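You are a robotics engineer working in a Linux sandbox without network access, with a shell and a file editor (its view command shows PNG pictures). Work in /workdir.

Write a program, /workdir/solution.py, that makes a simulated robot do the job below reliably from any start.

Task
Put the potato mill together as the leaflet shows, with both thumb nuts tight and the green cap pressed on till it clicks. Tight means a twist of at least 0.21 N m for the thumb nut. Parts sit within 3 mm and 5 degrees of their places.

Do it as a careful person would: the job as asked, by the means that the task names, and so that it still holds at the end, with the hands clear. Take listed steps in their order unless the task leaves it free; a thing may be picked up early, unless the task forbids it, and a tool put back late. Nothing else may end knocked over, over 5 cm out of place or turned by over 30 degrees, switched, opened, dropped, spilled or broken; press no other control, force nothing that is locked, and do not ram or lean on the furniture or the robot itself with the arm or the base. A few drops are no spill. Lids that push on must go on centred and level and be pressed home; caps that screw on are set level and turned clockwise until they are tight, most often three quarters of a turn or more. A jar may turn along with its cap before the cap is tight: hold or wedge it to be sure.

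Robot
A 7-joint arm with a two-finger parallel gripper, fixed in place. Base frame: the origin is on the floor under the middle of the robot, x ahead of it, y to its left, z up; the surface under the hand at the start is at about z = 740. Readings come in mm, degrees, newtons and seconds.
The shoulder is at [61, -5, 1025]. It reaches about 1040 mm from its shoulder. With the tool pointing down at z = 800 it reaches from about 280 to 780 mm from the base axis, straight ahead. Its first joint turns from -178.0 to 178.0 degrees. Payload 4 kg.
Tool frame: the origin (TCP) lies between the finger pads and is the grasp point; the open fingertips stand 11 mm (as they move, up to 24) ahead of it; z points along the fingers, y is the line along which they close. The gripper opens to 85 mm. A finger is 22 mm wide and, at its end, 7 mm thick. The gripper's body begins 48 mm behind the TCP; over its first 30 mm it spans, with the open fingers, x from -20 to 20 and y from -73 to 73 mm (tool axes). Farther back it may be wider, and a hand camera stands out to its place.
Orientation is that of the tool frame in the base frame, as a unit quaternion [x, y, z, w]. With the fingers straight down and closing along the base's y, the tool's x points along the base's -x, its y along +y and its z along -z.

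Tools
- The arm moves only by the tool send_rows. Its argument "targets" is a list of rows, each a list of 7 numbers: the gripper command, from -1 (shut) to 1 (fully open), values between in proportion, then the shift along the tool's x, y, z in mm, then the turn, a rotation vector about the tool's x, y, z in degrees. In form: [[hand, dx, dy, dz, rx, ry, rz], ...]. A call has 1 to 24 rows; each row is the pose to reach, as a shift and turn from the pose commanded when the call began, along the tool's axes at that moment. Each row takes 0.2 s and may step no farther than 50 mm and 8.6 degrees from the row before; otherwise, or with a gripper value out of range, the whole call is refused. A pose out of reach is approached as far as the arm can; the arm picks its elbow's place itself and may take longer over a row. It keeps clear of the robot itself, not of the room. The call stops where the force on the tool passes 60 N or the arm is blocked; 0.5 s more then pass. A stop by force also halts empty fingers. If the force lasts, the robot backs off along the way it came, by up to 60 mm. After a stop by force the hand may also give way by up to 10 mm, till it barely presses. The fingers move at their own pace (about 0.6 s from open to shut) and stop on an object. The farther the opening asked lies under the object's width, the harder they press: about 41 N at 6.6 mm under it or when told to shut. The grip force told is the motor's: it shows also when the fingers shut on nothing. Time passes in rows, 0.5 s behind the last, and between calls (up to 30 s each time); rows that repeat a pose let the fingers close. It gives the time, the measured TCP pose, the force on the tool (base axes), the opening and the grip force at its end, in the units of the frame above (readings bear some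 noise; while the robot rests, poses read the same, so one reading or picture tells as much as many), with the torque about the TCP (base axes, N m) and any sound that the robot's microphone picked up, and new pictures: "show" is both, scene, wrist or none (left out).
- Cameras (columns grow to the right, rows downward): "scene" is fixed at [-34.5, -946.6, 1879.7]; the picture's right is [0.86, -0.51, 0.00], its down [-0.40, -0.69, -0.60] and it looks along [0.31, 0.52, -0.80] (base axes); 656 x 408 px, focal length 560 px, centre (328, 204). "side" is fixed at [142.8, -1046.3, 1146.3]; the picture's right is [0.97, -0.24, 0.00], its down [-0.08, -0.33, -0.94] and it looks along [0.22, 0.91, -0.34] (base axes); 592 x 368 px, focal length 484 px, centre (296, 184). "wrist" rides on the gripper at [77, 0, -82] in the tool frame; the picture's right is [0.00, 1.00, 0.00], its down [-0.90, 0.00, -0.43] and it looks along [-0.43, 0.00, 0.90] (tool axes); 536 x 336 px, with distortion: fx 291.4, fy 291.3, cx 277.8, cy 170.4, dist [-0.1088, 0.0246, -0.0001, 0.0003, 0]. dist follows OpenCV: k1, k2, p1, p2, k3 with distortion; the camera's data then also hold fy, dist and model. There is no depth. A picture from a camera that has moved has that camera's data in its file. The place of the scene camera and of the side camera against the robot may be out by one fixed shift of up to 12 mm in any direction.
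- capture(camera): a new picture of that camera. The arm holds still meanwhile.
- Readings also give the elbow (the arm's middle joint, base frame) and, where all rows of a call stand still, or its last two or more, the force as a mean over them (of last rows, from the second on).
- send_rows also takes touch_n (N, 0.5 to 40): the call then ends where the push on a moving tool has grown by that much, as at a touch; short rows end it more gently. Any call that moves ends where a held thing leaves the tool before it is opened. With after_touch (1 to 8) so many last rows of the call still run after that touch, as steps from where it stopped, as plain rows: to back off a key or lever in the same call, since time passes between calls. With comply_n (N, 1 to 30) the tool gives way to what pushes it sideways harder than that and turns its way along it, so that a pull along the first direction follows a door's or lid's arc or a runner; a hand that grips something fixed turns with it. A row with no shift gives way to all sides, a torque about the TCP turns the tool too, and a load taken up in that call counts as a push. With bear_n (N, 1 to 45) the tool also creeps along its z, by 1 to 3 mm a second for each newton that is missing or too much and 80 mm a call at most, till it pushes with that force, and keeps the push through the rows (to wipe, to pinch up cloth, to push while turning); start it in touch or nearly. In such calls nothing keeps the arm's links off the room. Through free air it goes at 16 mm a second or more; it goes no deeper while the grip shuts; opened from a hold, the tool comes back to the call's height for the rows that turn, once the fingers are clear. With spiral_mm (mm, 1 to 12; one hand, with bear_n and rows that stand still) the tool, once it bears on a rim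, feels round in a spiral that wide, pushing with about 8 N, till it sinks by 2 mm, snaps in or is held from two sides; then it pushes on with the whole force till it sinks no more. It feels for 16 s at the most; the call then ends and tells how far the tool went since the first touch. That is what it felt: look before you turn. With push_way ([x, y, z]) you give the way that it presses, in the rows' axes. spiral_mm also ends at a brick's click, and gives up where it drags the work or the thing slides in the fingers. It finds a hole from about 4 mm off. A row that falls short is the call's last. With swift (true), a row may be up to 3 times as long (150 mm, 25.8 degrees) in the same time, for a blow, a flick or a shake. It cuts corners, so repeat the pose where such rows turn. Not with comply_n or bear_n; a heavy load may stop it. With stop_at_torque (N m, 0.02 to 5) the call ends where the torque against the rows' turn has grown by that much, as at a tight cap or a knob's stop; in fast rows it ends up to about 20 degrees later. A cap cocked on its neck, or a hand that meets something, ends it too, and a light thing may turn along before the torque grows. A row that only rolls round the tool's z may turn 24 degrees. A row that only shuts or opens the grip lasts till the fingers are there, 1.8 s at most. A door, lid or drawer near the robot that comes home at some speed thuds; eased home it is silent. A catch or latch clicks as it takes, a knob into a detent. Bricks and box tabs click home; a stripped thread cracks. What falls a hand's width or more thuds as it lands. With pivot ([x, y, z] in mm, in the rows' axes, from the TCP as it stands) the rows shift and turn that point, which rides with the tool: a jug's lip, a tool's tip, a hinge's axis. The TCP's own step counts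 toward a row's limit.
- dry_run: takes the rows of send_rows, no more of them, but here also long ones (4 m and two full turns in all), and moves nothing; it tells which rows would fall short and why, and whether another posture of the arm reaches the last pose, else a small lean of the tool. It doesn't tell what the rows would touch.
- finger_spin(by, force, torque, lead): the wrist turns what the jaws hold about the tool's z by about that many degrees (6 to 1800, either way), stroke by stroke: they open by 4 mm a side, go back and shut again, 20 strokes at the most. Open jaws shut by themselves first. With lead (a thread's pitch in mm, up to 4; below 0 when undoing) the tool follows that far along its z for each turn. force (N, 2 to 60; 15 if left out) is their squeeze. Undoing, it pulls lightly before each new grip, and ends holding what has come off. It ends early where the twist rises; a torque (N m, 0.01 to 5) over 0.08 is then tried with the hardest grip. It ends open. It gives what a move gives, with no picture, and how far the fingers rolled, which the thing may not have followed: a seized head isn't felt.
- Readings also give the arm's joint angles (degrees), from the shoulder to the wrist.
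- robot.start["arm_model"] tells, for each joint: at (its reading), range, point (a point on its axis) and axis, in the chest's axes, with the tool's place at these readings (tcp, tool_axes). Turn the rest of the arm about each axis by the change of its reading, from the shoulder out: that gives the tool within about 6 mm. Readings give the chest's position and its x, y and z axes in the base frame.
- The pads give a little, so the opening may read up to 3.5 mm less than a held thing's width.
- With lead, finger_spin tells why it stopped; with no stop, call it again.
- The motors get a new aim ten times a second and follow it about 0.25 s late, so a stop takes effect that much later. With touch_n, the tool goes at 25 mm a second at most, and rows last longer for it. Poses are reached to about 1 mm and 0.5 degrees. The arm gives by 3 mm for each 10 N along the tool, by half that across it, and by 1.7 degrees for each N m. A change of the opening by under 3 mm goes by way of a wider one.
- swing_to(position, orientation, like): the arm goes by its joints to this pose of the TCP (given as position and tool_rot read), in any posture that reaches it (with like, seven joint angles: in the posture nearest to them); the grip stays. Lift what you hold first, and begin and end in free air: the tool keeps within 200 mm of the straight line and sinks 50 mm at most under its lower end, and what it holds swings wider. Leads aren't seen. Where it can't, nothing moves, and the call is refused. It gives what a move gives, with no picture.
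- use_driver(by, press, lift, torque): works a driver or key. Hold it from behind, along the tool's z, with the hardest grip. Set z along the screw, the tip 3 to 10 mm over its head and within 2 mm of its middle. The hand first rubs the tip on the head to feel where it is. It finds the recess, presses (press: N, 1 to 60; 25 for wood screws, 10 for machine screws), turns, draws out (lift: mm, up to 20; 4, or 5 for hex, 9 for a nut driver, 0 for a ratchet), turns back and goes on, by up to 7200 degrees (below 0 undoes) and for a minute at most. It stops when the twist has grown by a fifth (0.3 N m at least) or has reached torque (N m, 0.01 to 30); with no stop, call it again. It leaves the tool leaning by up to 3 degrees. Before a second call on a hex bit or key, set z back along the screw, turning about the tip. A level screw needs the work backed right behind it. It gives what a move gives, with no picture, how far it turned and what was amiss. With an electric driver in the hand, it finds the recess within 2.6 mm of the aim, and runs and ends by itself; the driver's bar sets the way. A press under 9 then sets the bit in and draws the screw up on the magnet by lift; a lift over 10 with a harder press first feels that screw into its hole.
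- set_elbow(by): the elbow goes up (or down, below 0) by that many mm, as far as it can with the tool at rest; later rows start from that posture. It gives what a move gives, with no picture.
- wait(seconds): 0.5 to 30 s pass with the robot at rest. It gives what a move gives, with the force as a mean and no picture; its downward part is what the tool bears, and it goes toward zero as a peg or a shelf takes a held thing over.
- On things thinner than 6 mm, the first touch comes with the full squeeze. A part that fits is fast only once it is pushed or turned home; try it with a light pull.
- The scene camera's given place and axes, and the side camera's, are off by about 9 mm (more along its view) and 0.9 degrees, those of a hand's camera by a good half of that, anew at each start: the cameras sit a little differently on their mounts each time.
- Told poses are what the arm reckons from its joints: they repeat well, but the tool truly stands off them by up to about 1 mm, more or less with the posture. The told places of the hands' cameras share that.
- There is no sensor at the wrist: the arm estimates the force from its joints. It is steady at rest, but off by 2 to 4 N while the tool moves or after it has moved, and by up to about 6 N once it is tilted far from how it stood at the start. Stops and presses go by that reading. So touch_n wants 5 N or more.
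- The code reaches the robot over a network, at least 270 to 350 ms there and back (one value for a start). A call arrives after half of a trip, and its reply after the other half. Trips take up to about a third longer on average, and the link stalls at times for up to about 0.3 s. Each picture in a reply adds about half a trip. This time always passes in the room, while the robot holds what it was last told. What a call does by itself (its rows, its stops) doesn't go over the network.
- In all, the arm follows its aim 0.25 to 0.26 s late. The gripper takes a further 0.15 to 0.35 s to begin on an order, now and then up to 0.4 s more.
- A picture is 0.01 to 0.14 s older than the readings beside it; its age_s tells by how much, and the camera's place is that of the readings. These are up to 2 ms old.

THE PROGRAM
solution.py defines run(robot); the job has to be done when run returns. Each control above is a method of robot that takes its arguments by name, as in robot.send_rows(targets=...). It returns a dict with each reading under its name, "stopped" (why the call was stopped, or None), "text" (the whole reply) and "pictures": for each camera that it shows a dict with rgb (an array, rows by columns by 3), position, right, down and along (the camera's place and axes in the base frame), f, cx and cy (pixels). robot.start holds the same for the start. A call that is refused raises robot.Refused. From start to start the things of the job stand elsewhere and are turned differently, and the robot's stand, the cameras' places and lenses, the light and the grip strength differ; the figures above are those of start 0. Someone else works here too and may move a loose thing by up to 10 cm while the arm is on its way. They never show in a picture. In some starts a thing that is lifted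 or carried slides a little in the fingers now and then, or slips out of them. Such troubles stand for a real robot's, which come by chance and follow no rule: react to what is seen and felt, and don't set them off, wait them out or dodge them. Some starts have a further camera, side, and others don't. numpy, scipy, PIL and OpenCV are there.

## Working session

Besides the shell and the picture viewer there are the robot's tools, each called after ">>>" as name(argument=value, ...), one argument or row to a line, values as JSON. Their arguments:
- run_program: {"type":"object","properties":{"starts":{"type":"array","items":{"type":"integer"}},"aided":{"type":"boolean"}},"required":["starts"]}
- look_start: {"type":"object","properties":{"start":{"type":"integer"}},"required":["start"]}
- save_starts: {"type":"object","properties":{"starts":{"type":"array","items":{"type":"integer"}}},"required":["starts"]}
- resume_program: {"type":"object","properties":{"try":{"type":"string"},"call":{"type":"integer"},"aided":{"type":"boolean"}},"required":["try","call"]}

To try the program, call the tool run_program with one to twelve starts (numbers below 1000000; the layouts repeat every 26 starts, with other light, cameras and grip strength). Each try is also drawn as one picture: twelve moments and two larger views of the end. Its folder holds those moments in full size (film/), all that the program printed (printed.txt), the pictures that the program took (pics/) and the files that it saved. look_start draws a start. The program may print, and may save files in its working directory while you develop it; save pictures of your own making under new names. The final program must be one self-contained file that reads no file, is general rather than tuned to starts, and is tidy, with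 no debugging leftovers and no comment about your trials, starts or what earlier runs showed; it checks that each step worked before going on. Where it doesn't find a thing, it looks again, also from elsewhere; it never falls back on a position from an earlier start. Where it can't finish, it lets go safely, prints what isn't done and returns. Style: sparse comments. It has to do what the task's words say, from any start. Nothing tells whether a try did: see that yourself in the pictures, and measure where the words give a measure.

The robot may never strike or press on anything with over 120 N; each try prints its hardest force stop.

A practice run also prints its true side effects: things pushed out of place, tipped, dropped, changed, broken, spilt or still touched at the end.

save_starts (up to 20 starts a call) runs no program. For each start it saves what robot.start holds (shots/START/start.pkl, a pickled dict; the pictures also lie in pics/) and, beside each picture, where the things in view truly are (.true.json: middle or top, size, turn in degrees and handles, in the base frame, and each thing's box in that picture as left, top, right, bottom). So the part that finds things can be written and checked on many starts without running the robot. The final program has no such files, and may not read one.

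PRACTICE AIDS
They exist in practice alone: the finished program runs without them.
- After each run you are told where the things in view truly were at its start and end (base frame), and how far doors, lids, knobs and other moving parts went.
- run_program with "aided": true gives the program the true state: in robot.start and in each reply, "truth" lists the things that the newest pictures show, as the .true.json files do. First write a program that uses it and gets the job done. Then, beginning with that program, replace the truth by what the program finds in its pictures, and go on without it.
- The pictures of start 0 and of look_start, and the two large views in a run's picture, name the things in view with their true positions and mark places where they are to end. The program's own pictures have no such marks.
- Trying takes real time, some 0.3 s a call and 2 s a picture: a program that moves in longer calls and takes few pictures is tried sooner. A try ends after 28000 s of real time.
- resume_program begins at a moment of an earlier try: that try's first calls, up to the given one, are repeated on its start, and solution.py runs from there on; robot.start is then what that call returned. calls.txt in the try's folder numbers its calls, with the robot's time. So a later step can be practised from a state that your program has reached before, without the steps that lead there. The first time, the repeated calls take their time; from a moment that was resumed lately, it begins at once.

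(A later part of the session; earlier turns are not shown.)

>>> run_program(
  starts=[1,3,5,9,12,14,16,23,17,19,20,13],
  aided=true,
)

```text
start 1: the program ran to its end; ended at 774 s after 353 calls; force stops 0; side effects: none; picture: runs/026_start1/film.png
truly, at the start (base frame, mm): mill base middle [55.0, 479.0, 821.0], turned -21.0 degrees; catch bowl middle [-178.0, 339.0, 766.0], turned -93.0 degrees; mill hopper middle [-252.0, 534.0, 766.0], turned -24.0 degrees; sieve disc middle [307.0, 342.0, 749.0], turned -4.0 degrees; paddle spindle middle [147.0, 306.0, 799.0], turned -82.0 degrees; brass collar middle [236.0, 534.0, 752.0], turned 71.0 degrees; black sleeve middle [228.0, 319.0, 770.0], turned -84.0 degrees; cream sleeve middle [439.0, 372.0, 766.0], turned -124.0 degrees; black sleeve middle [395.0, 310.0, 770.0], turned -165.0 degrees; cream sleeve middle [481.0, 531.0, 776.0], turned 54.0 degrees; bridge bar middle [89.0, 308.0, 746.0], turned 1.0 degrees; mill crank middle [393.0, 439.0, 765.0], turned 4.0 degrees; thumb nut middle [520.0, 338.0, 747.0], turned 104.0 degrees; thumb nut middle [496.0, 421.0, 747.0], turned -5.0 degrees; end cap middle [-88.0, 293.0, 749.0], turned 179.0 degrees; parts stand middle [391.0, 563.0, 756.0], turned -1.0 degrees
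truly, at the end (base frame, mm): mill base middle [55.0, 479.0, 821.0], turned -21.0 degrees; catch bowl middle [54.0, 479.0, 784.0], turned -69.0 degrees; mill hopper middle [55.0, 479.0, 844.0], turned -21.0 degrees; sieve disc middle [55.0, 478.0, 831.0], turned 3.0 degrees; paddle spindle middle [55.0, 478.0, 873.0], turned -20.0 degrees; brass collar middle [55.0, 478.0, 865.0], turned 109.0 degrees; black sleeve middle [143.0, 446.0, 788.0], turned -69.0 degrees; cream sleeve middle [-32.0, 512.0, 852.0], turned -27.0 degrees; black sleeve middle [-32.0, 512.0, 788.0], turned -92.0 degrees; cream sleeve middle [143.0, 446.0, 852.0], turned 140.0 degrees; bridge bar middle [54.0, 479.0, 884.0], turned 159.0 degrees; mill crank middle [393.0, 439.0, 765.0], turned 4.0 degrees; thumb nut middle [82.0, 493.0, 832.0], turned -176.0 degrees; thumb nut middle [-33.0, 512.0, 905.0], turned 168.0 degrees; end cap middle [-88.0, 293.0, 749.0], turned 179.0 degrees; leaflet middle [120.0, 753.0, 873.0], turned 3.0 degrees
brass collar: it slipped out of the fingers
bridge: it slipped out of the fingers
thumb nut: it slipped out of the fingers
failed no grip was found for it

start 3: the program ran to its end; ended at 509 s after 232 calls; force stops 0; side effects: none; picture: runs/026_start3/film.png
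truly, at the start (base frame, mm): mill base middle [262.0, 555.0, 821.0], turned -96.0 degrees; catch bowl middle [-82.0, 358.0, 766.0], turned 165.0 degrees; mill hopper middle [-152.0, 588.0, 766.0], turned -178.0 degrees; sieve disc middle [378.0, 352.0, 749.0], turned 59.0 degrees; paddle spindle middle [80.0, 583.0, 788.0], turned -95.0 degrees; brass collar middle [582.0, 415.0, 752.0], turned -33.0 degrees; black sleeve middle [250.0, 375.0, 770.0], turned -157.0 degrees; cream sleeve middle [461.0, 576.0, 776.0], turned 17.0 degrees; black sleeve middle [381.0, 677.0, 770.0], turned -124.0 degrees; cream sleeve middle [512.0, 660.0, 766.0], turned -159.0 degrees; bridge bar middle [113.0, 394.0, 746.0], turned 70.0 degrees; mill crank middle [509.0, 353.0, 765.0], turned 105.0 degrees; thumb nut middle [480.0, 453.0, 747.0], turned -177.0 degrees; thumb nut middle [599.0, 352.0, 747.0], turned 97.0 degrees; end cap middle [27.0, 473.0, 749.0], turned 67.0 degrees; leaflet middle [242.0, 808.0, 873.0], turned 0.0 degrees
truly, at the end (base frame, mm): mill base middle [262.0, 555.0, 821.0], turned -96.0 degrees; catch bowl middle [263.0, 556.0, 784.0], turned 114.0 degrees; mill hopper middle [262.0, 555.0, 844.0], turned 84.0 degrees; sieve disc middle [262.0, 555.0, 831.0], turned 92.0 degrees; paddle spindle middle [262.0, 555.0, 873.0], turned -103.0 degrees; brass collar middle [294.0, 556.0, 836.0], turned -120.0 degrees; black sleeve middle [252.0, 462.0, 788.0], turned -133.0 degrees; cream sleeve middle [272.0, 648.0, 852.0], turned -2.0 degrees; black sleeve middle [272.0, 649.0, 788.0], turned -138.0 degrees; cream sleeve middle [252.0, 462.0, 852.0], turned -118.0 degrees; bridge bar middle [113.0, 394.0, 746.0], turned 70.0 degrees; mill crank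 middle [509.0, 353.0, 765.0], turned 105.0 degrees; thumb nut middle [480.0, 453.0, 747.0], turned -177.0 degrees; thumb nut middle [599.0, 352.0, 747.0], turned 97.0 degrees; end cap middle [27.0, 473.0, 749.0], turned 67.0 degrees; leaflet middle [242.0, 808.0, 873.0], turned 0.0 degrees
brass collar: it slipped out of the fingers
failed no grip was found for it

start 5: the program ran to its end; ended at 777 s after 349 calls; force stops 0; side effects: none; picture: runs/026_start5/film.png
truly, at the start (base frame, mm): mill base middle [142.0, 549.0, 821.0], turned 179.0 degrees; catch bowl middle [-110.0, 440.0, 766.0], turned -9.0 degrees; mill hopper middle [-148.0, 687.0, 766.0], turned -118.0 degrees; sieve disc middle [395.0, 380.0, 749.0], turned 0.0 degrees; paddle spindle middle [299.0, 300.0, 788.0], turned -177.0 degrees; brass collar middle [554.0, 391.0, 752.0], turned -65.0 degrees; black sleeve middle [128.0, 325.0, 770.0], turned -8.0 degrees; cream sleeve middle [342.0, 606.0, 776.0], turned -14.0 degrees; black sleeve middle [476.0, 696.0, 770.0], turned -4.0 degrees; cream sleeve middle [595.0, 433.0, 766.0], turned -173.0 degrees; bridge bar middle [207.0, 407.0, 746.0], turned -15.0 degrees; mill crank middle [440.0, 470.0, 765.0], turned -17.0 degrees; thumb nut middle [485.0, 359.0, 747.0], turned -100.0 degrees; thumb nut middle [560.0, 480.0, 747.0], turned -176.0 degrees; end cap middle [176.0, 653.0, 749.0], turned 158.0 degrees
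truly, at the end (base frame, mm): mill base middle [142.0, 549.0, 821.0], turned 179.0 degrees; catch bowl middle [143.0, 548.0, 784.0], turned -100.0 degrees; mill hopper middle [142.0, 548.0, 844.0], turned 179.0 degrees; sieve disc middle [142.0, 547.0, 831.0], turned 44.0 degrees; paddle spindle middle [142.0, 547.0, 873.0], turned 179.0 degrees; brass collar middle [142.0, 547.0, 865.0], turned 113.0 degrees; black sleeve middle [236.0, 547.0, 788.0], turned 1.0 degrees; cream sleeve middle [236.0, 547.0, 852.0], turned -58.0 degrees; black sleeve middle [48.0, 551.0, 788.0], turned 99.0 degrees; cream sleeve middle [48.0, 551.0, 852.0], turned -83.0 degrees; bridge bar middle [173.0, 675.0, 746.0], turned -1.0 degrees; mill crank middle [440.0, 470.0, 765.0], turned -17.0 degrees; thumb nut middle [485.0, 359.0, 747.0], turned -100.0 degrees; thumb nut middle [560.0, 480.0, 747.0], turned -176.0 degrees; end cap middle [323.0, 436.0, 749.0], turned 173.0 degrees; leaflet middle [202.0, 798.0, 873.0], turned -3.0 degrees
brass collar: it slipped out of the fingers
bridge: it slipped out of the fingers
failed no grip was found for it

start 9: the program ran to its end; ended at 901 s after 378 calls; force stops 0; side effects: none; picture: runs/026_start9/film.png
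truly, at the start (base frame, mm): mill base middle [112.0, 601.0, 821.0], turned -5.0 degrees; catch bowl middle [-161.0, 396.0, 766.0], turned 110.0 degrees; mill hopper middle [-164.0, 578.0, 766.0], turned 2.0 degrees; sieve disc middle [370.0, 400.0, 749.0], turned 0.0 degrees; paddle spindle middle [540.0, 509.0, 788.0], turned -153.0 degrees; brass collar middle [146.0, 719.0, 752.0], turned 69.0 degrees; black sleeve middle [289.0, 531.0, 770.0], turned -164.0 degrees; cream sleeve middle [431.0, 556.0, 766.0], turned -66.0 degrees; black sleeve middle [514.0, 770.0, 770.0], turned -128.0 degrees; cream sleeve middle [371.0, 668.0, 776.0], turned 43.0 degrees; bridge bar middle [65.0, 422.0, 746.0], turned -27.0 degrees; mill crank middle [403.0, 514.0, 765.0], turned 2.0 degrees; thumb nut middle [205.0, 433.0, 747.0], turned -115.0 degrees; thumb nut middle [280.0, 407.0, 747.0], turned 49.0 degrees; end cap middle [278.0, 470.0, 749.0], turned -40.0 degrees
truly, at the end (base frame, mm): mill base middle [112.0, 601.0, 821.0], turned -5.0 degrees; catch bowl middle [113.0, 599.0, 784.0], turned 16.0 degrees; mill hopper middle [112.0, 601.0, 844.0], turned -5.0 degrees; sieve disc middle [111.0, 601.0, 831.0], turned 40.0 degrees; paddle spindle middle [112.0, 601.0, 873.0], turned 176.0 degrees; brass collar middle [111.0, 602.0, 865.0], turned 66.0 degrees; black sleeve middle [19.0, 609.0, 788.0], turned -128.0 degrees; cream sleeve middle [19.0, 609.0, 852.0], turned -5.0 degrees; black sleeve middle [206.0, 593.0, 788.0], turned -42.0 degrees; cream sleeve middle [206.0, 593.0, 852.0], turned -21.0 degrees; bridge bar middle [112.0, 601.0, 884.0], turned -5.0 degrees; mill crank middle [403.0, 514.0, 765.0], turned 2.0 degrees; thumb nut middle [18.0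, 609.0, 905.0], turned -34.0 degrees; thumb nut middle [120.0, 578.0, 835.0], turned 78.0 degrees; end cap middle [278.0, 470.0, 749.0], turned -40.0 degrees; leaflet middle [118.0, 866.0, 873.0], turned 0.0 degrees
brass collar: it slipped out of the fingers
bridge: it slipped out of the fingers
thumb nut: it slipped out of the fingers
thumb nut: it slipped out of the fingers
failed no grip was found for it

start 12: the program ran to its end; ended at 917 s after 323 calls; force stops 0; side effects: none; picture: runs/026_start12/film.png
truly, at the start (base frame, mm): mill base middle [518.0, -142.0, 821.0], turned -3.0 degrees; catch bowl middle [331.0, 207.0, 766.0], turned 174.0 degrees; mill hopper middle [548.0, 267.0, 766.0], turned 16.0 degrees; sieve disc middle [363.0, -296.0, 749.0], turned 177.0 degrees; paddle spindle middle [580.0, -274.0, 798.0], turned 163.0 degrees; brass collar middle [457.0, -499.0, 752.0], turned 103.0 degrees; black sleeve middle [346.0, -103.0, 770.0], turned 121.0 degrees; cream sleeve middle [363.0, -214.0, 766.0], turned -168.0 degrees; black sleeve middle [391.0, -443.0, 770.0], turned -60.0 degrees; cream sleeve middle [420.0, -376.0, 766.0], turned -171.0 degrees; bridge bar middle [288.0, -51.0, 746.0], turned -91.0 degrees; mill crank middle [690.0, -449.0, 765.0], turned 168.0 degrees; thumb nut middle [242.0, -317.0, 747.0], turned 140.0 degrees; thumb nut middle [315.0, -425.0, 747.0], turned -27.0 degrees; end cap middle [342.0, -168.0, 749.0], turned -136.0 degrees; parts stand middle [528.0, -365.0, 756.0], turned -90.0 degrees
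truly, at the end (base frame, mm): mill base middle [518.0, -142.0, 821.0], turned -3.0 degrees; catch bowl middle [519.0, -141.0, 784.0], turned 110.0 degrees; mill hopper middle [518.0, -142.0, 844.0], turned -3.0 degrees; sieve disc middle [517.0, -141.0, 831.0], turned -155.0 degrees; paddle spindle middle [523.0, -132.0, 848.0], turned -165.0 degrees; brass collar middle [457.0, -499.0, 752.0], turned 103.0 degrees; black sleeve middle [612.0, -148.0, 788.0], turned 94.0 degrees; cream sleeve middle [363.0, -214.0, 766.0], turned -168.0 degrees; black sleeve middle [425.0, -137.0, 788.0], turned -19.0 degrees; cream sleeve middle [420.0, -376.0, 766.0], turned -171.0 degrees; bridge bar middle [288.0, -51.0, 746.0], turned -91.0 degrees; mill crank middle [690.0, -449.0, 765.0], turned 168.0 degrees; thumb nut middle [242.0, -317.0, 747.0], turned 140.0 degrees; thumb nut middle [315.0, -425.0, 747.0], turned -27.0 degrees; end cap middle [342.0, -168.0, 749.0], turned -136.0 degrees
bowl: it does not show in its place
spindle: it slipped out of the fingers
  return _methods._mean(a, axis=axis, dtype=dtype,
  ret = ret.dtype.type(ret / rcount)
failed it was not found

start 14: the program ran to its end; ended at 610 s after 270 calls; force stops 0; side effects: none; picture: runs/026_start14/film.png
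truly, at the start (base frame, mm): mill base middle [84.0, 603.0, 821.0], turned -1.0 degrees; catch bowl middle [-191.0, 403.0, 766.0], turned 4.0 degrees; mill hopper middle [-260.0, 620.0, 766.0], turned 136.0 degrees; sieve disc middle [287.0, 410.0, 749.0], turned 0.0 degrees; paddle spindle middle [203.0, 415.0, 788.0], turned -103.0 degrees; brass collar middle [522.0, 521.0, 752.0], turned 123.0 degrees; black sleeve middle [387.0, 534.0, 770.0], turned -34.0 degrees; cream sleeve middle [235.0, 573.0, 766.0], turned -26.0 degrees; black sleeve middle [467.0, 366.0, 770.0], turned -90.0 degrees; cream sleeve middle [489.0, 770.0, 766.0], turned -160.0 degrees; bridge bar middle [5.0, 471.0, 746.0], turned -15.0 degrees; mill crank middle [510.0, 638.0, 765.0], turned -86.0 degrees; thumb nut middle [147.0, 436.0, 747.0], turned 107.0 degrees; thumb nut middle [401.0, 476.0, 747.0], turned -111.0 degrees; end cap middle [-78.0, 572.0, 749.0], turned -78.0 degrees; leaflet middle [119.0, 812.0, 873.0], turned 2.0 degrees
truly, at the end (base frame, mm): mill base middle [84.0, 603.0, 821.0], turned -1.0 degrees; catch bowl middle [85.0, 601.0, 784.0], turned -88.0 degrees; mill hopper middle [84.0, 602.0, 844.0], turned 179.0 degrees; sieve disc middle [83.0, 603.0, 831.0], turned 66.0 degrees; paddle spindle middle [84.0, 603.0, 873.0], turned -178.0 degrees; brass collar middle [522.0, 521.0, 752.0], turned 123.0 degrees; black sleeve middle [178.0, 601.0, 788.0], turned -25.0 degrees; cream sleeve middle [71.0, 584.0, 834.0], turned -92.0 degrees; black sleeve middle [-10.0, 605.0, 788.0], turned -108.0 degrees; cream sleeve middle [178.0, 601.0, 852.0], turned -41.0 degrees; bridge bar middle [5.0, 471.0, 746.0], turned -15.0 degrees; mill crank middle [510.0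, 638.0, 765.0], turned -86.0 degrees; thumb nut middle [147.0, 436.0, 747.0], turned 107.0 degrees; thumb nut middle [401.0, 476.0, 747.0], turned -112.0 degrees; end cap middle [-78.0, 572.0, 749.0], turned -78.0 degrees; leaflet middle [119.0, 812.0, 873.0], turned 2.0 degrees
spindle: it slipped out of the fingers
cream sleeve: it slipped out of the fingers
cream sleeve: it slipped out of the fingers
failed the arm was stopped: the arm was blocked (arm near the robot's body); the commanded pose is now the measured one

start 16: the program ran to its end; ended at 1080 s after 370 calls; force stops 0; side effects: pm rotor on the floor; picture: runs/026_start16/film.png
truly, at the start (base frame, mm): mill base middle [115.0, 543.0, 821.0], turned -1.0 degrees; catch bowl middle [-197.0, 387.0, 766.0], turned 136.0 degrees; mill hopper middle [-136.0, 568.0, 766.0], turned 6.0 degrees; sieve disc middle [70.0, 329.0, 749.0], turned 94.0 degrees; paddle spindle middle [443.0, 428.0, 788.0], turned -29.0 degrees; brass collar middle [254.0, 420.0, 752.0], turned 122.0 degrees; black sleeve middle [214.0, 662.0, 770.0], turned 141.0 degrees; cream sleeve middle [575.0, 411.0, 766.0], turned -114.0 degrees; black sleeve middle [369.0, 364.0, 770.0], turned 23.0 degrees; cream sleeve middle [540.0, 662.0, 766.0], turned 68.0 degrees; bridge bar middle [61.0, 418.0, 746.0], turned 4.0 degrees; mill crank middle [478.0, 342.0, 765.0], turned 2.0 degrees; thumb nut middle [347.0, 432.0, 747.0], turned -26.0 degrees; thumb nut middle [523.0, 439.0, 747.0], turned 66.0 degrees; end cap middle [-120.0, 703.0, 749.0], turned 18.0 degrees
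truly, at the end (base frame, mm): mill base middle [115.0, 543.0, 821.0], turned -1.0 degrees; catch bowl middle [116.0, 542.0, 784.0], turned 31.0 degrees; mill hopper middle [116.0, 543.0, 844.0], turned -1.0 degrees; sieve disc middle [115.0, 543.0, 831.0], turned 77.0 degrees; paddle spindle middle [164.0, 324.0, 9.0], turned 159.0 degrees; brass collar middle [254.0, 420.0, 752.0], turned 122.0 degrees; black sleeve middle [21.0, 544.0, 788.0], turned 7.0 degrees; cream sleeve middle [575.0, 411.0, 766.0], turned -114.0 degrees; black sleeve middle [209.0, 542.0, 788.0], turned 54.0 degrees; cream sleeve middle [540.0, 662.0, 766.0], turned 68.0 degrees; bridge bar middle [61.0, 418.0, 746.0], turned 4.0 degrees; mill crank middle [478.0, 342.0, 765.0], turned 2.0 degrees; thumb nut middle [347.0, 432.0, 747.0], turned -26.0 degrees; thumb nut middle [523.0, 439.0, 747.0], turned 66.0 degrees; leaflet middle [176.0, 797.0, 873.0], turned -2.0 degrees; parts stand middle [415.0, 577.0, 756.0], turned 0.0 degrees
black sleeve: it slipped out of the fingers
sieve disc: the arm was stopped: stopped in row 1: the arm was blocked (arm near the robot's body); the commanded pose is now the measured one
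sieve disc: the grip missed it
spindle: it slipped out of the fingers
spindle: it slipped out of the fingers
failed it was not found

start 23: the program ran to its end; ended at 330 s after 132 calls; force stops 0; side effects: none; picture: runs/026_start23/film.png
truly, at the start (base frame, mm): mill base middle [51.0, 500.0, 821.0], turned -11.0 degrees; catch bowl middle [-250.0, 382.0, 766.0], turned -133.0 degrees; mill hopper middle [-214.0, 654.0, 766.0], turned -83.0 degrees; sieve disc middle [191.0, 277.0, 749.0], turned 131.0 degrees; paddle spindle middle [396.0, 733.0, 788.0], turned -57.0 degrees; brass collar middle [392.0, 272.0, 752.0], turned -113.0 degrees; black sleeve middle [253.0, 421.0, 770.0], turned -31.0 degrees; cream sleeve middle [412.0, 637.0, 766.0], turned 110.0 degrees; black sleeve middle [369.0, 660.0, 770.0], turned -110.0 degrees; cream sleeve middle [372.0, 620.0, 749.0], turned 174.0 degrees; bridge bar middle [-30.0, 294.0, 746.0], turned 166.0 degrees; mill crank middle [348.0, 424.0, 765.0], turned 5.0 degrees; thumb nut middle [322.0, 360.0, 747.0], turned -12.0 degrees; thumb nut middle [485.0, 448.0, 747.0], turned 11.0 degrees; end cap middle [51.0, 619.0, 749.0], turned 64.0 degrees; leaflet middle [95.0, 759.0, 873.0], turned 0.0 degrees
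truly, at the end (base frame, mm): mill base middle [51.0, 500.0, 821.0], turned -11.0 degrees; catch bowl middle [-281.0, 434.0, 766.0], turned -132.0 degrees; mill hopper middle [-214.0, 654.0, 766.0], turned -83.0 degrees; sieve disc middle [191.0, 277.0, 749.0], turned 131.0 degrees; paddle spindle middle [396.0, 733.0, 788.0], turned -57.0 degrees; brass collar middle [392.0, 272.0, 752.0], turned -113.0 degrees; black sleeve middle [-42.0, 517.0, 788.0], turned 21.0 degrees; cream sleeve middle [412.0, 637.0, 766.0], turned 110.0 degrees; black sleeve middle [143.0, 482.0, 788.0], turned -126.0 degrees; cream sleeve middle [372.0, 620.0, 749.0], turned 174.0 degrees; bridge bar middle [-30.0, 294.0, 746.0], turned 166.0 degrees; mill crank middle [348.0, 424.0, 765.0], turned 5.0 degrees; thumb nut middle [322.0, 360.0, 747.0], turned -12.0 degrees; thumb nut middle [485.0, 448.0, 747.0], turned 11.0 degrees; end cap middle [-190.0, 500.0, 749.0], turned 154.0 degrees
bowl: it is not where it was
failed no grip was found for it

start 17: the program ran to its end; ended at 1476 s after 673 calls; force stops 0; side effects: pm bowl was dropped, not set down; pm hopper was dropped, not set down; pm disc was dropped, not set down; picture: runs/026_start17/film.png
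truly, at the start (base frame, mm): mill base middle [173.0, 654.0, 821.0], turned -178.0 degrees; catch bowl middle [-150.0, 471.0, 766.0], turned -77.0 degrees; mill hopper middle [-185.0, 664.0, 766.0], turned -1.0 degrees; sieve disc middle [318.0, 428.0, 749.0], turned 2.0 degrees; paddle spindle middle [216.0, 394.0, 788.0], turned 137.0 degrees; brass collar middle [493.0, 504.0, 752.0], turned -48.0 degrees; black sleeve middle [464.0, 724.0, 770.0], turned -19.0 degrees; cream sleeve middle [522.0, 451.0, 766.0], turned 60.0 degrees; black sleeve middle [435.0, 506.0, 770.0], turned 24.0 degrees; cream sleeve middle [474.0, 429.0, 766.0], turned 135.0 degrees; bridge bar middle [60.0, 467.0, 746.0], turned 32.0 degrees; mill crank middle [330.0, 514.0, 765.0], turned 6.0 degrees; thumb nut middle [421.0, 432.0, 747.0], turned 120.0 degrees; thumb nut middle [450.0, 362.0, 747.0], turned -46.0 degrees; end cap middle [-2.0, 689.0, 749.0], turned 84.0 degrees
truly, at the end (base frame, mm): 
black sleeve: it slipped out of the fingers
black sleeve: it slipped out of the fingers
black sleeve: it slipped out of the fingers
bowl: it slipped out of the fingers
hopper: it slipped out of the fingers
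sieve disc: it slipped out of the fingers
sieve disc: it is not where it was
sieve disc: the fingers met something
sieve disc: the fingers met something
sieve disc: it is not where it was
sieve disc: the fingers met something
sieve disc: it is not where it was
sieve disc: the fingers met something
sieve disc: the fingers met something
sieve disc: the fingers met something
sieve disc: the fingers met something
sieve disc: it is not where it was
failed it would not go into its place

start 19: the program ran to its end; ended at 1788 s after 844 calls; force stops 0; side effects: pm crank was dropped, not set down; pm nut0 was dropped, not set down; pm hopper was dropped, not set down; pm bowl was dropped, not set down; pm disc was dropped, not set down; picture: runs/026_start19/film.png
truly, at the start (base frame, mm): mill base middle [196.0, 533.0, 821.0], turned -4.0 degrees; catch bowl middle [-111.0, 379.0, 766.0], turned 122.0 degrees; mill hopper middle [-162.0, 620.0, 766.0], turned 136.0 degrees; sieve disc middle [425.0, 392.0, 749.0], turned -4.0 degrees; paddle spindle middle [465.0, 532.0, 798.0], turned -111.0 degrees; brass collar middle [370.0, 472.0, 752.0], turned -164.0 degrees; black sleeve middle [170.0, 682.0, 770.0], turned -94.0 degrees; cream sleeve middle [572.0, 428.0, 766.0], turned -105.0 degrees; black sleeve middle [300.0, 669.0, 770.0], turned -14.0 degrees; cream sleeve middle [621.0, 400.0, 766.0], turned 49.0 degrees; bridge bar middle [135.0, 389.0, 746.0], turned -18.0 degrees; mill crank middle [629.0, 553.0, 765.0], turned 93.0 degrees; thumb nut middle [522.0, 413.0, 747.0], turned -155.0 degrees; thumb nut middle [316.0, 335.0, 747.0], turned -1.0 degrees; end cap middle [81.0, 310.0, 749.0], turned -113.0 degrees
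truly, at the end (base frame, mm): mill base middle [196.0, 533.0, 821.0], turned -4.0 degrees; catch bowl middle [213.0, 627.0, 777.0], turned -14.0 degrees; mill hopper middle [196.0, 532.0, 844.0], turned 176.0 degrees; sieve disc middle [196.0, 533.0, 832.0], turned 65.0 degrees; paddle spindle middle [195.0, 532.0, 873.0], turned -3.0 degrees; brass collar middle [196.0, 531.0, 865.0], turned -92.0 degrees; black sleeve middle [102.0, 539.0, 788.0], turned -67.0 degrees; cream sleeve middle [102.0, 539.0, 853.0], turned -105.0 degrees; black sleeve middle [290.0, 527.0, 788.0], turned 123.0 degrees; cream sleeve middle [290.0, 527.0, 853.0], turned -56.0 degrees; bridge bar middle [196.0, 532.0, 885.0], turned -4.0 degrees; mill crank middle [194.0, 531.0, 920.0], turned 177.0 degrees; thumb nut middle [290.0, 527.0, 905.0], turned 70.0 degrees; thumb nut middle [102.0, 539.0, 905.0], turned -49.0 degrees; end cap middle [195.0, 531.0, 918.0], turned -116.0 degrees; leaflet middle [195.0, 809.0, 873.0], turned 0.0 degrees
black sleeve: it slipped out of the fingers
black sleeve: it slipped out of the fingers
black sleeve: it does not go on
bowl: it slipped out of the fingers
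hopper: it slipped out of the fingers
sieve disc: the grip missed it
sieve disc: it slipped out of the fingers
thumb nut: it slipped out of the fingers
thumb nut: it slipped out of the fingers
crank: it slipped out of the fingers
done

start 20: the program ran to its end; ended at 884 s after 366 calls; force stops 0; side effects: none; picture: runs/026_start20/film.png
truly, at the start (base frame, mm): mill base middle [195.0, 553.0, 821.0], turned 9.0 degrees; catch bowl middle [-110.0, 407.0, 766.0], turned -111.0 degrees; mill hopper middle [-133.0, 642.0, 766.0], turned 105.0 degrees; sieve disc middle [393.0, 317.0, 749.0], turned 20.0 degrees; paddle spindle middle [532.0, 712.0, 788.0], turned -160.0 degrees; brass collar middle [280.0, 397.0, 752.0], turned -78.0 degrees; black sleeve middle [600.0, 384.0, 770.0], turned -149.0 degrees; cream sleeve middle [609.0, 548.0, 766.0], turned -63.0 degrees; black sleeve middle [633.0, 751.0, 770.0], turned 150.0 degrees; cream sleeve middle [550.0, 371.0, 766.0], turned -94.0 degrees; bridge bar middle [141.0, 388.0, 746.0], turned 5.0 degrees; mill crank middle [575.0, 469.0, 765.0], turned -18.0 degrees; thumb nut middle [501.0, 390.0, 747.0], turned 43.0 degrees; thumb nut middle [366.0, 443.0, 747.0], turned -120.0 degrees; end cap middle [-1.0, 344.0, 749.0], turned 130.0 degrees
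truly, at the end (base frame, mm): mill base middle [195.0, 552.0, 821.0], turned 10.0 degrees; catch bowl middle [195.0, 551.0, 784.0], turned -66.0 degrees; mill hopper middle [196.0, 552.0, 844.0], turned 10.0 degrees; sieve disc middle [196.0, 551.0, 831.0], turned 79.0 degrees; paddle spindle middle [513.0, 773.0, 749.0], turned -165.0 degrees; brass collar middle [280.0, 397.0, 752.0], turned -78.0 degrees; black sleeve middle [288.0, 568.0, 788.0], turned 64.0 degrees; cream sleeve middle [609.0, 548.0, 766.0], turned -63.0 degrees; black sleeve middle [103.0, 536.0, 788.0], turned -177.0 degrees; cream sleeve middle [550.0, 371.0, 766.0], turned -94.0 degrees; bridge bar middle [141.0, 388.0, 746.0], turned 5.0 degrees; mill crank middle [575.0, 469.0, 765.0], turned -18.0 degrees; thumb nut middle [501.0, 390.0, 747.0], turned 43.0 degrees; thumb nut middle [366.0, 443.0, 747.0], turned -122.0 degrees; end cap middle [-1.0, 344.0, 749.0], turned 130.0 degrees; parts stand middle [465.0, 577.0, 756.0], turned 0.0 degrees
black sleeve: it slipped out of the fingers
black sleeve: it slipped out of the fingers
black sleeve: it slipped out of the fingers
black sleeve: it slipped out of the fingers
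bowl: it slipped out of the fingers
bowl: it slipped out of the fingers
hopper: it slipped out of the fingers
sieve disc: it slipped out of the fingers
failed no grip was found for it

start 13: the program ran to its end; ended at 865 s after 404 calls; force stops 0; side effects: pm nut0 on the floor; picture: runs/026_start13/film.png
truly, at the start (base frame, mm): mill base middle [95.0, 585.0, 821.0], turned 0.0 degrees; catch bowl middle [-269.0, 483.0, 766.0], turned -12.0 degrees; mill hopper middle [-174.0, 641.0, 766.0], turned 0.0 degrees; sieve disc middle [301.0, 456.0, 749.0], turned 13.0 degrees; paddle spindle middle [323.0, 708.0, 788.0], turned -1.0 degrees; brass collar middle [221.0, 687.0, 752.0], turned 93.0 degrees; black sleeve middle [177.0, 697.0, 770.0], turned -48.0 degrees; cream sleeve middle [40.0, 715.0, 766.0], turned 104.0 degrees; black sleeve middle [288.0, 566.0, 780.0], turned -163.0 degrees; cream sleeve middle [433.0, 525.0, 766.0], turned -142.0 degrees; bridge bar middle [54.0, 401.0, 746.0], turned -173.0 degrees; mill crank middle [498.0, 428.0, 765.0], turned -79.0 degrees; thumb nut middle [436.0, 442.0, 747.0], turned -23.0 degrees; thumb nut middle [512.0, 576.0, 747.0], turned 58.0 degrees; end cap middle [-74.0, 541.0, 749.0], turned -60.0 degrees
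truly, at the end (base frame, mm): mill base middle [95.0, 585.0, 821.0], turned 0.0 degrees; catch bowl middle [95.0, 584.0, 784.0], turned -103.0 degrees; mill hopper middle [94.0, 586.0, 844.0], turned 0.0 degrees; sieve disc middle [95.0, 584.0, 831.0], turned 43.0 degrees; paddle spindle middle [95.0, 584.0, 873.0], turned 1.0 degrees; brass collar middle [95.0, 585.0, 865.0], turned -156.0 degrees; black sleeve middle [1.0, 585.0, 788.0], turned -100.0 degrees; cream sleeve middle [1.0, 585.0, 852.0], turned 119.0 degrees; black sleeve middle [189.0, 585.0, 788.0], turned -120.0 degrees; cream sleeve middle [189.0, 586.0, 852.0], turned 172.0 degrees; bridge bar middle [95.0, 585.0, 884.0], turned 180.0 degrees; mill crank middle [498.0, 428.0, 765.0], turned -79.0 degrees; thumb nut middle [1671.0, 1220.0, 7.0], turned 67.0 degrees; thumb nut middle [189.0, 585.0, 905.0], turned 118.0 degrees; end cap middle [-74.0, 541.0, 749.0], turned -60.0 degrees; leaflet middle [151.0, 841.0, 873.0], turned 0.0 degrees
brass collar: it slipped out of the fingers
bridge: it slipped out of the fingers
thumb nut: it slipped out of the fingers
failed it was not found
```

```bash
cd /workdir; ls; wc -l src/*.py dev/*.py; cat build.sh; cat dev/run_dev.py
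```

```text
__pycache__
build.sh
dev
pics
runs
shots
solution.py
src
src_013
src_023
src_025
start0
view
   232 src/a_geom.py
   210 src/b_parts.py
   134 src/c_view.py
   258 src/d_plan.py
   105 src/e_arm.py
   229 src/f_find.py
   635 src/g_job.py
    26 dev/base0.py
    13 dev/cam0.py
    35 dev/cover.py
    11 dev/data.py
    53 dev/exp1.py
    30 dev/exp2.py
    21 dev/exp3.py
    22 dev/findtest.py
    25 dev/handtest.py
    30 dev/hook.py
    12 dev/inhand.py
    27 dev/lay.py
    20 dev/lib.py
    30 dev/meas1.py
    80 dev/meas2.py
    11 dev/meas3.py
    50 dev/meas4.py
    51 dev/meas5.py
    14 dev/miss.py
    16 dev/mont.py
    10 dev/nuts.py
    20 dev/plan_map.py
    25 dev/plantest.py
    14 dev/prep.py
    52 dev/run_aided.py
    56 dev/run_dev.py
    14 dev/run_survey.py
    17 dev/s2.py
     8 dev/show.py
    11 dev/slips.py
    17 dev/state.py
     8 dev/sub.py
    12 dev/survey.py
    12 dev/t1.py
     6 dev/t10.py
    12 dev/t11.py
    21 dev/t12.py
    25 dev/t13.py
    12 dev/t14.py
    20 dev/t15.py
    18 dev/t16.py
    23 dev/t17.py
    12 dev/t2.py
    13 dev/t3.py
    12 dev/t4.py
    16 dev/t5.py
    21 dev/t6.py
     5 dev/t7.py
    24 dev/t8.py
    10 dev/t9.py
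     5 dev/trace.py
    13 dev/world.py
  2924 total
#!/bin/bash
# build.sh [extra dev files...] -> solution.py
cd /workdir; cat src/*.py "$@" > solution.py; python -m py_compile solution.py && wc -l solution.py
def error(job,thing):
    c=[t for t in job.arm.robot.truth if KINDS.get(t['name']) is thing.kind]
    if not c: return ''
    m=apply(thing.T,thing.kind.height/2*Z) if thing.kind not in (LEAFLET,CRANK) else thing.middle(); t=min(c,key=lambda t:norm(m-t['centre']))
    return f"TRUE-est {np.round(t['centre']-m,1).tolist()} c {[int(x) for x in t['centre']]} yaw {t['yaw']}/{bearing(thing.T[:3,0]):.0f} tilt {t['tilt']}/{angle(thing.T[:3,2],Z):.1f}"
def dump(job):
    a=job.arm
    pickle.dump(dict(things=[(t.kind.name,t.T,t.placed) for t in job.things],steps=[job.things.index(s.thing) for s in job.steps if s.thing],outline=job.outline,surface=job.surface,mount=a.mount,bias=a.bias,hand=a.asked,t=a.reply['time_s'],p=a.reply['position']),open(f'state{a.robot.n:04d}.pkl','wb'))
    return round(a.reply['time_s'])
def restore(job):
    import glob
    a=job.arm; S=[(pickle.load(open(f,'rb')),f) for f in glob.glob(f'/workdir/runs/*_start{START}/state*.pkl')]
    s,f=min((s for s in S if 'steps' in s[0]),key=lambda s:abs(s[0]['t']-a.reply['time_s'])+norm(np.array(s[0]['p'])-a.reply['position']))
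    log('restored',f); K={k.name:k for k in KINDS.values()}
    for n,T,pl in s['things']:
        job.things.append(Thing(K[n],T)); job.things[-1].placed=pl
    for st,i in zip(job.steps,s['steps']): st.thing=job.things[i]; st.done=True
    job.surface=hull(s.get('surface',s['outline'])); job.outline=hull(np.vstack([TRUNK,s['outline']]+[t.cloud() for t in job.things]+[job.one(BASE).middle()+270*S[:3,0] for S in ROUND]))
    a.mount,a.bias,a.asked=s['mount'],s['bias'],s['hand']; a.note(a.reply); np.save('mount.npy',a.mount)
START=int(os.getcwd().split('start')[-1].split('_')[0])
def stress(job):
    a=job.arm; swing=a.swing; done=set(); rng=np.random.default_rng(START)
    def dropping(T):
        step=next(s for s in job.steps if not s.done)
        if a.loaded and step not in done and step.kind.name in DROP[START]:
            done.add(step); path=steps(a.T,T,40,7.5)[:21]; k=int(rng.integers(0,max(1,len(path)))); path=(path+[path[-1]]*3)[:k+3]; w=min(1,(a.width+12)/42.5-1)
            rows=[[w if k<=i<k+2 else -1,*map(float,M[:3,3]),*map(float,turn_of(M[:3,:3]))] for i,M in enumerate(inv(a.T)@path)]
            log('DROP',step.kind.name,k,len(path)); a.loaded=False; a.note(a.robot.send_rows(targets=rows,show='none')); a.set_fingers(0); raise Failed('it slipped out of the fingers')
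        swing(T)
    a.swing=dropping
def after(job):
    a=job.arm; a.robot.truth=[]; a.look()
    log('END',[(t['name'][-5:],t['centre'],t['tilt']) for t in a.robot.truth[:20] if t['name'] in('mill crank','end cap','paddle spindle','mill base')][:4])
def run(robot):
    import traceback
    robot=Spy(robot); job=Job(robot)
    if START in DROP: stress(job)
    try:
        if robot.start['time_s']>1: restore(job)
        else: job.survey(); job.clear_site()
        for step in job.steps[:LAST]:
            if not step.done:
                if START in DROP and step.kind is NUT: job.tighten=lambda step: setattr(step.thing,'T',shifted(step.thing.T,.5*Z))
                job.perform(step)
        log('DONE'); print('done'); after(job)
    except Failed as e: log('FAILED',e,robot.n,dump(job)); print('failed',e)
    except Exception: log('CRASH',traceback.format_exc()); print('crash')
    job.withdraw()
    log('real',time.time()-robot.t0,'cpu',time.process_time(),'sim',job.arm.reply['time_s'])
def astray(step):
    if START not in ASTRAY or step.kind.name not in ASTRAY[START]: return np.zeros(3)
    a=np.random.default_rng(START+int(step.seat[2,3])).uniform(0,360); d=ASTRAY[START][step.kind.name]*rz(a)@X; log('ASTRAY',d); return d
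ASTRAY={}
LAST=99
_late=('brass collar','thumb nut','cap','crank','bridge'); _mid=('cream sleeve','spindle','brass collar','thumb nut','cap'); _early=('black sleeve','bowl','hopper','sieve disc','thumb nut','crank')
DROP={1:_late,3:_late,5:_late,9:_late,12:_mid,14:_mid,16:_mid,23:_mid,17:_early,19:_early,20:_early,13:_late}
```

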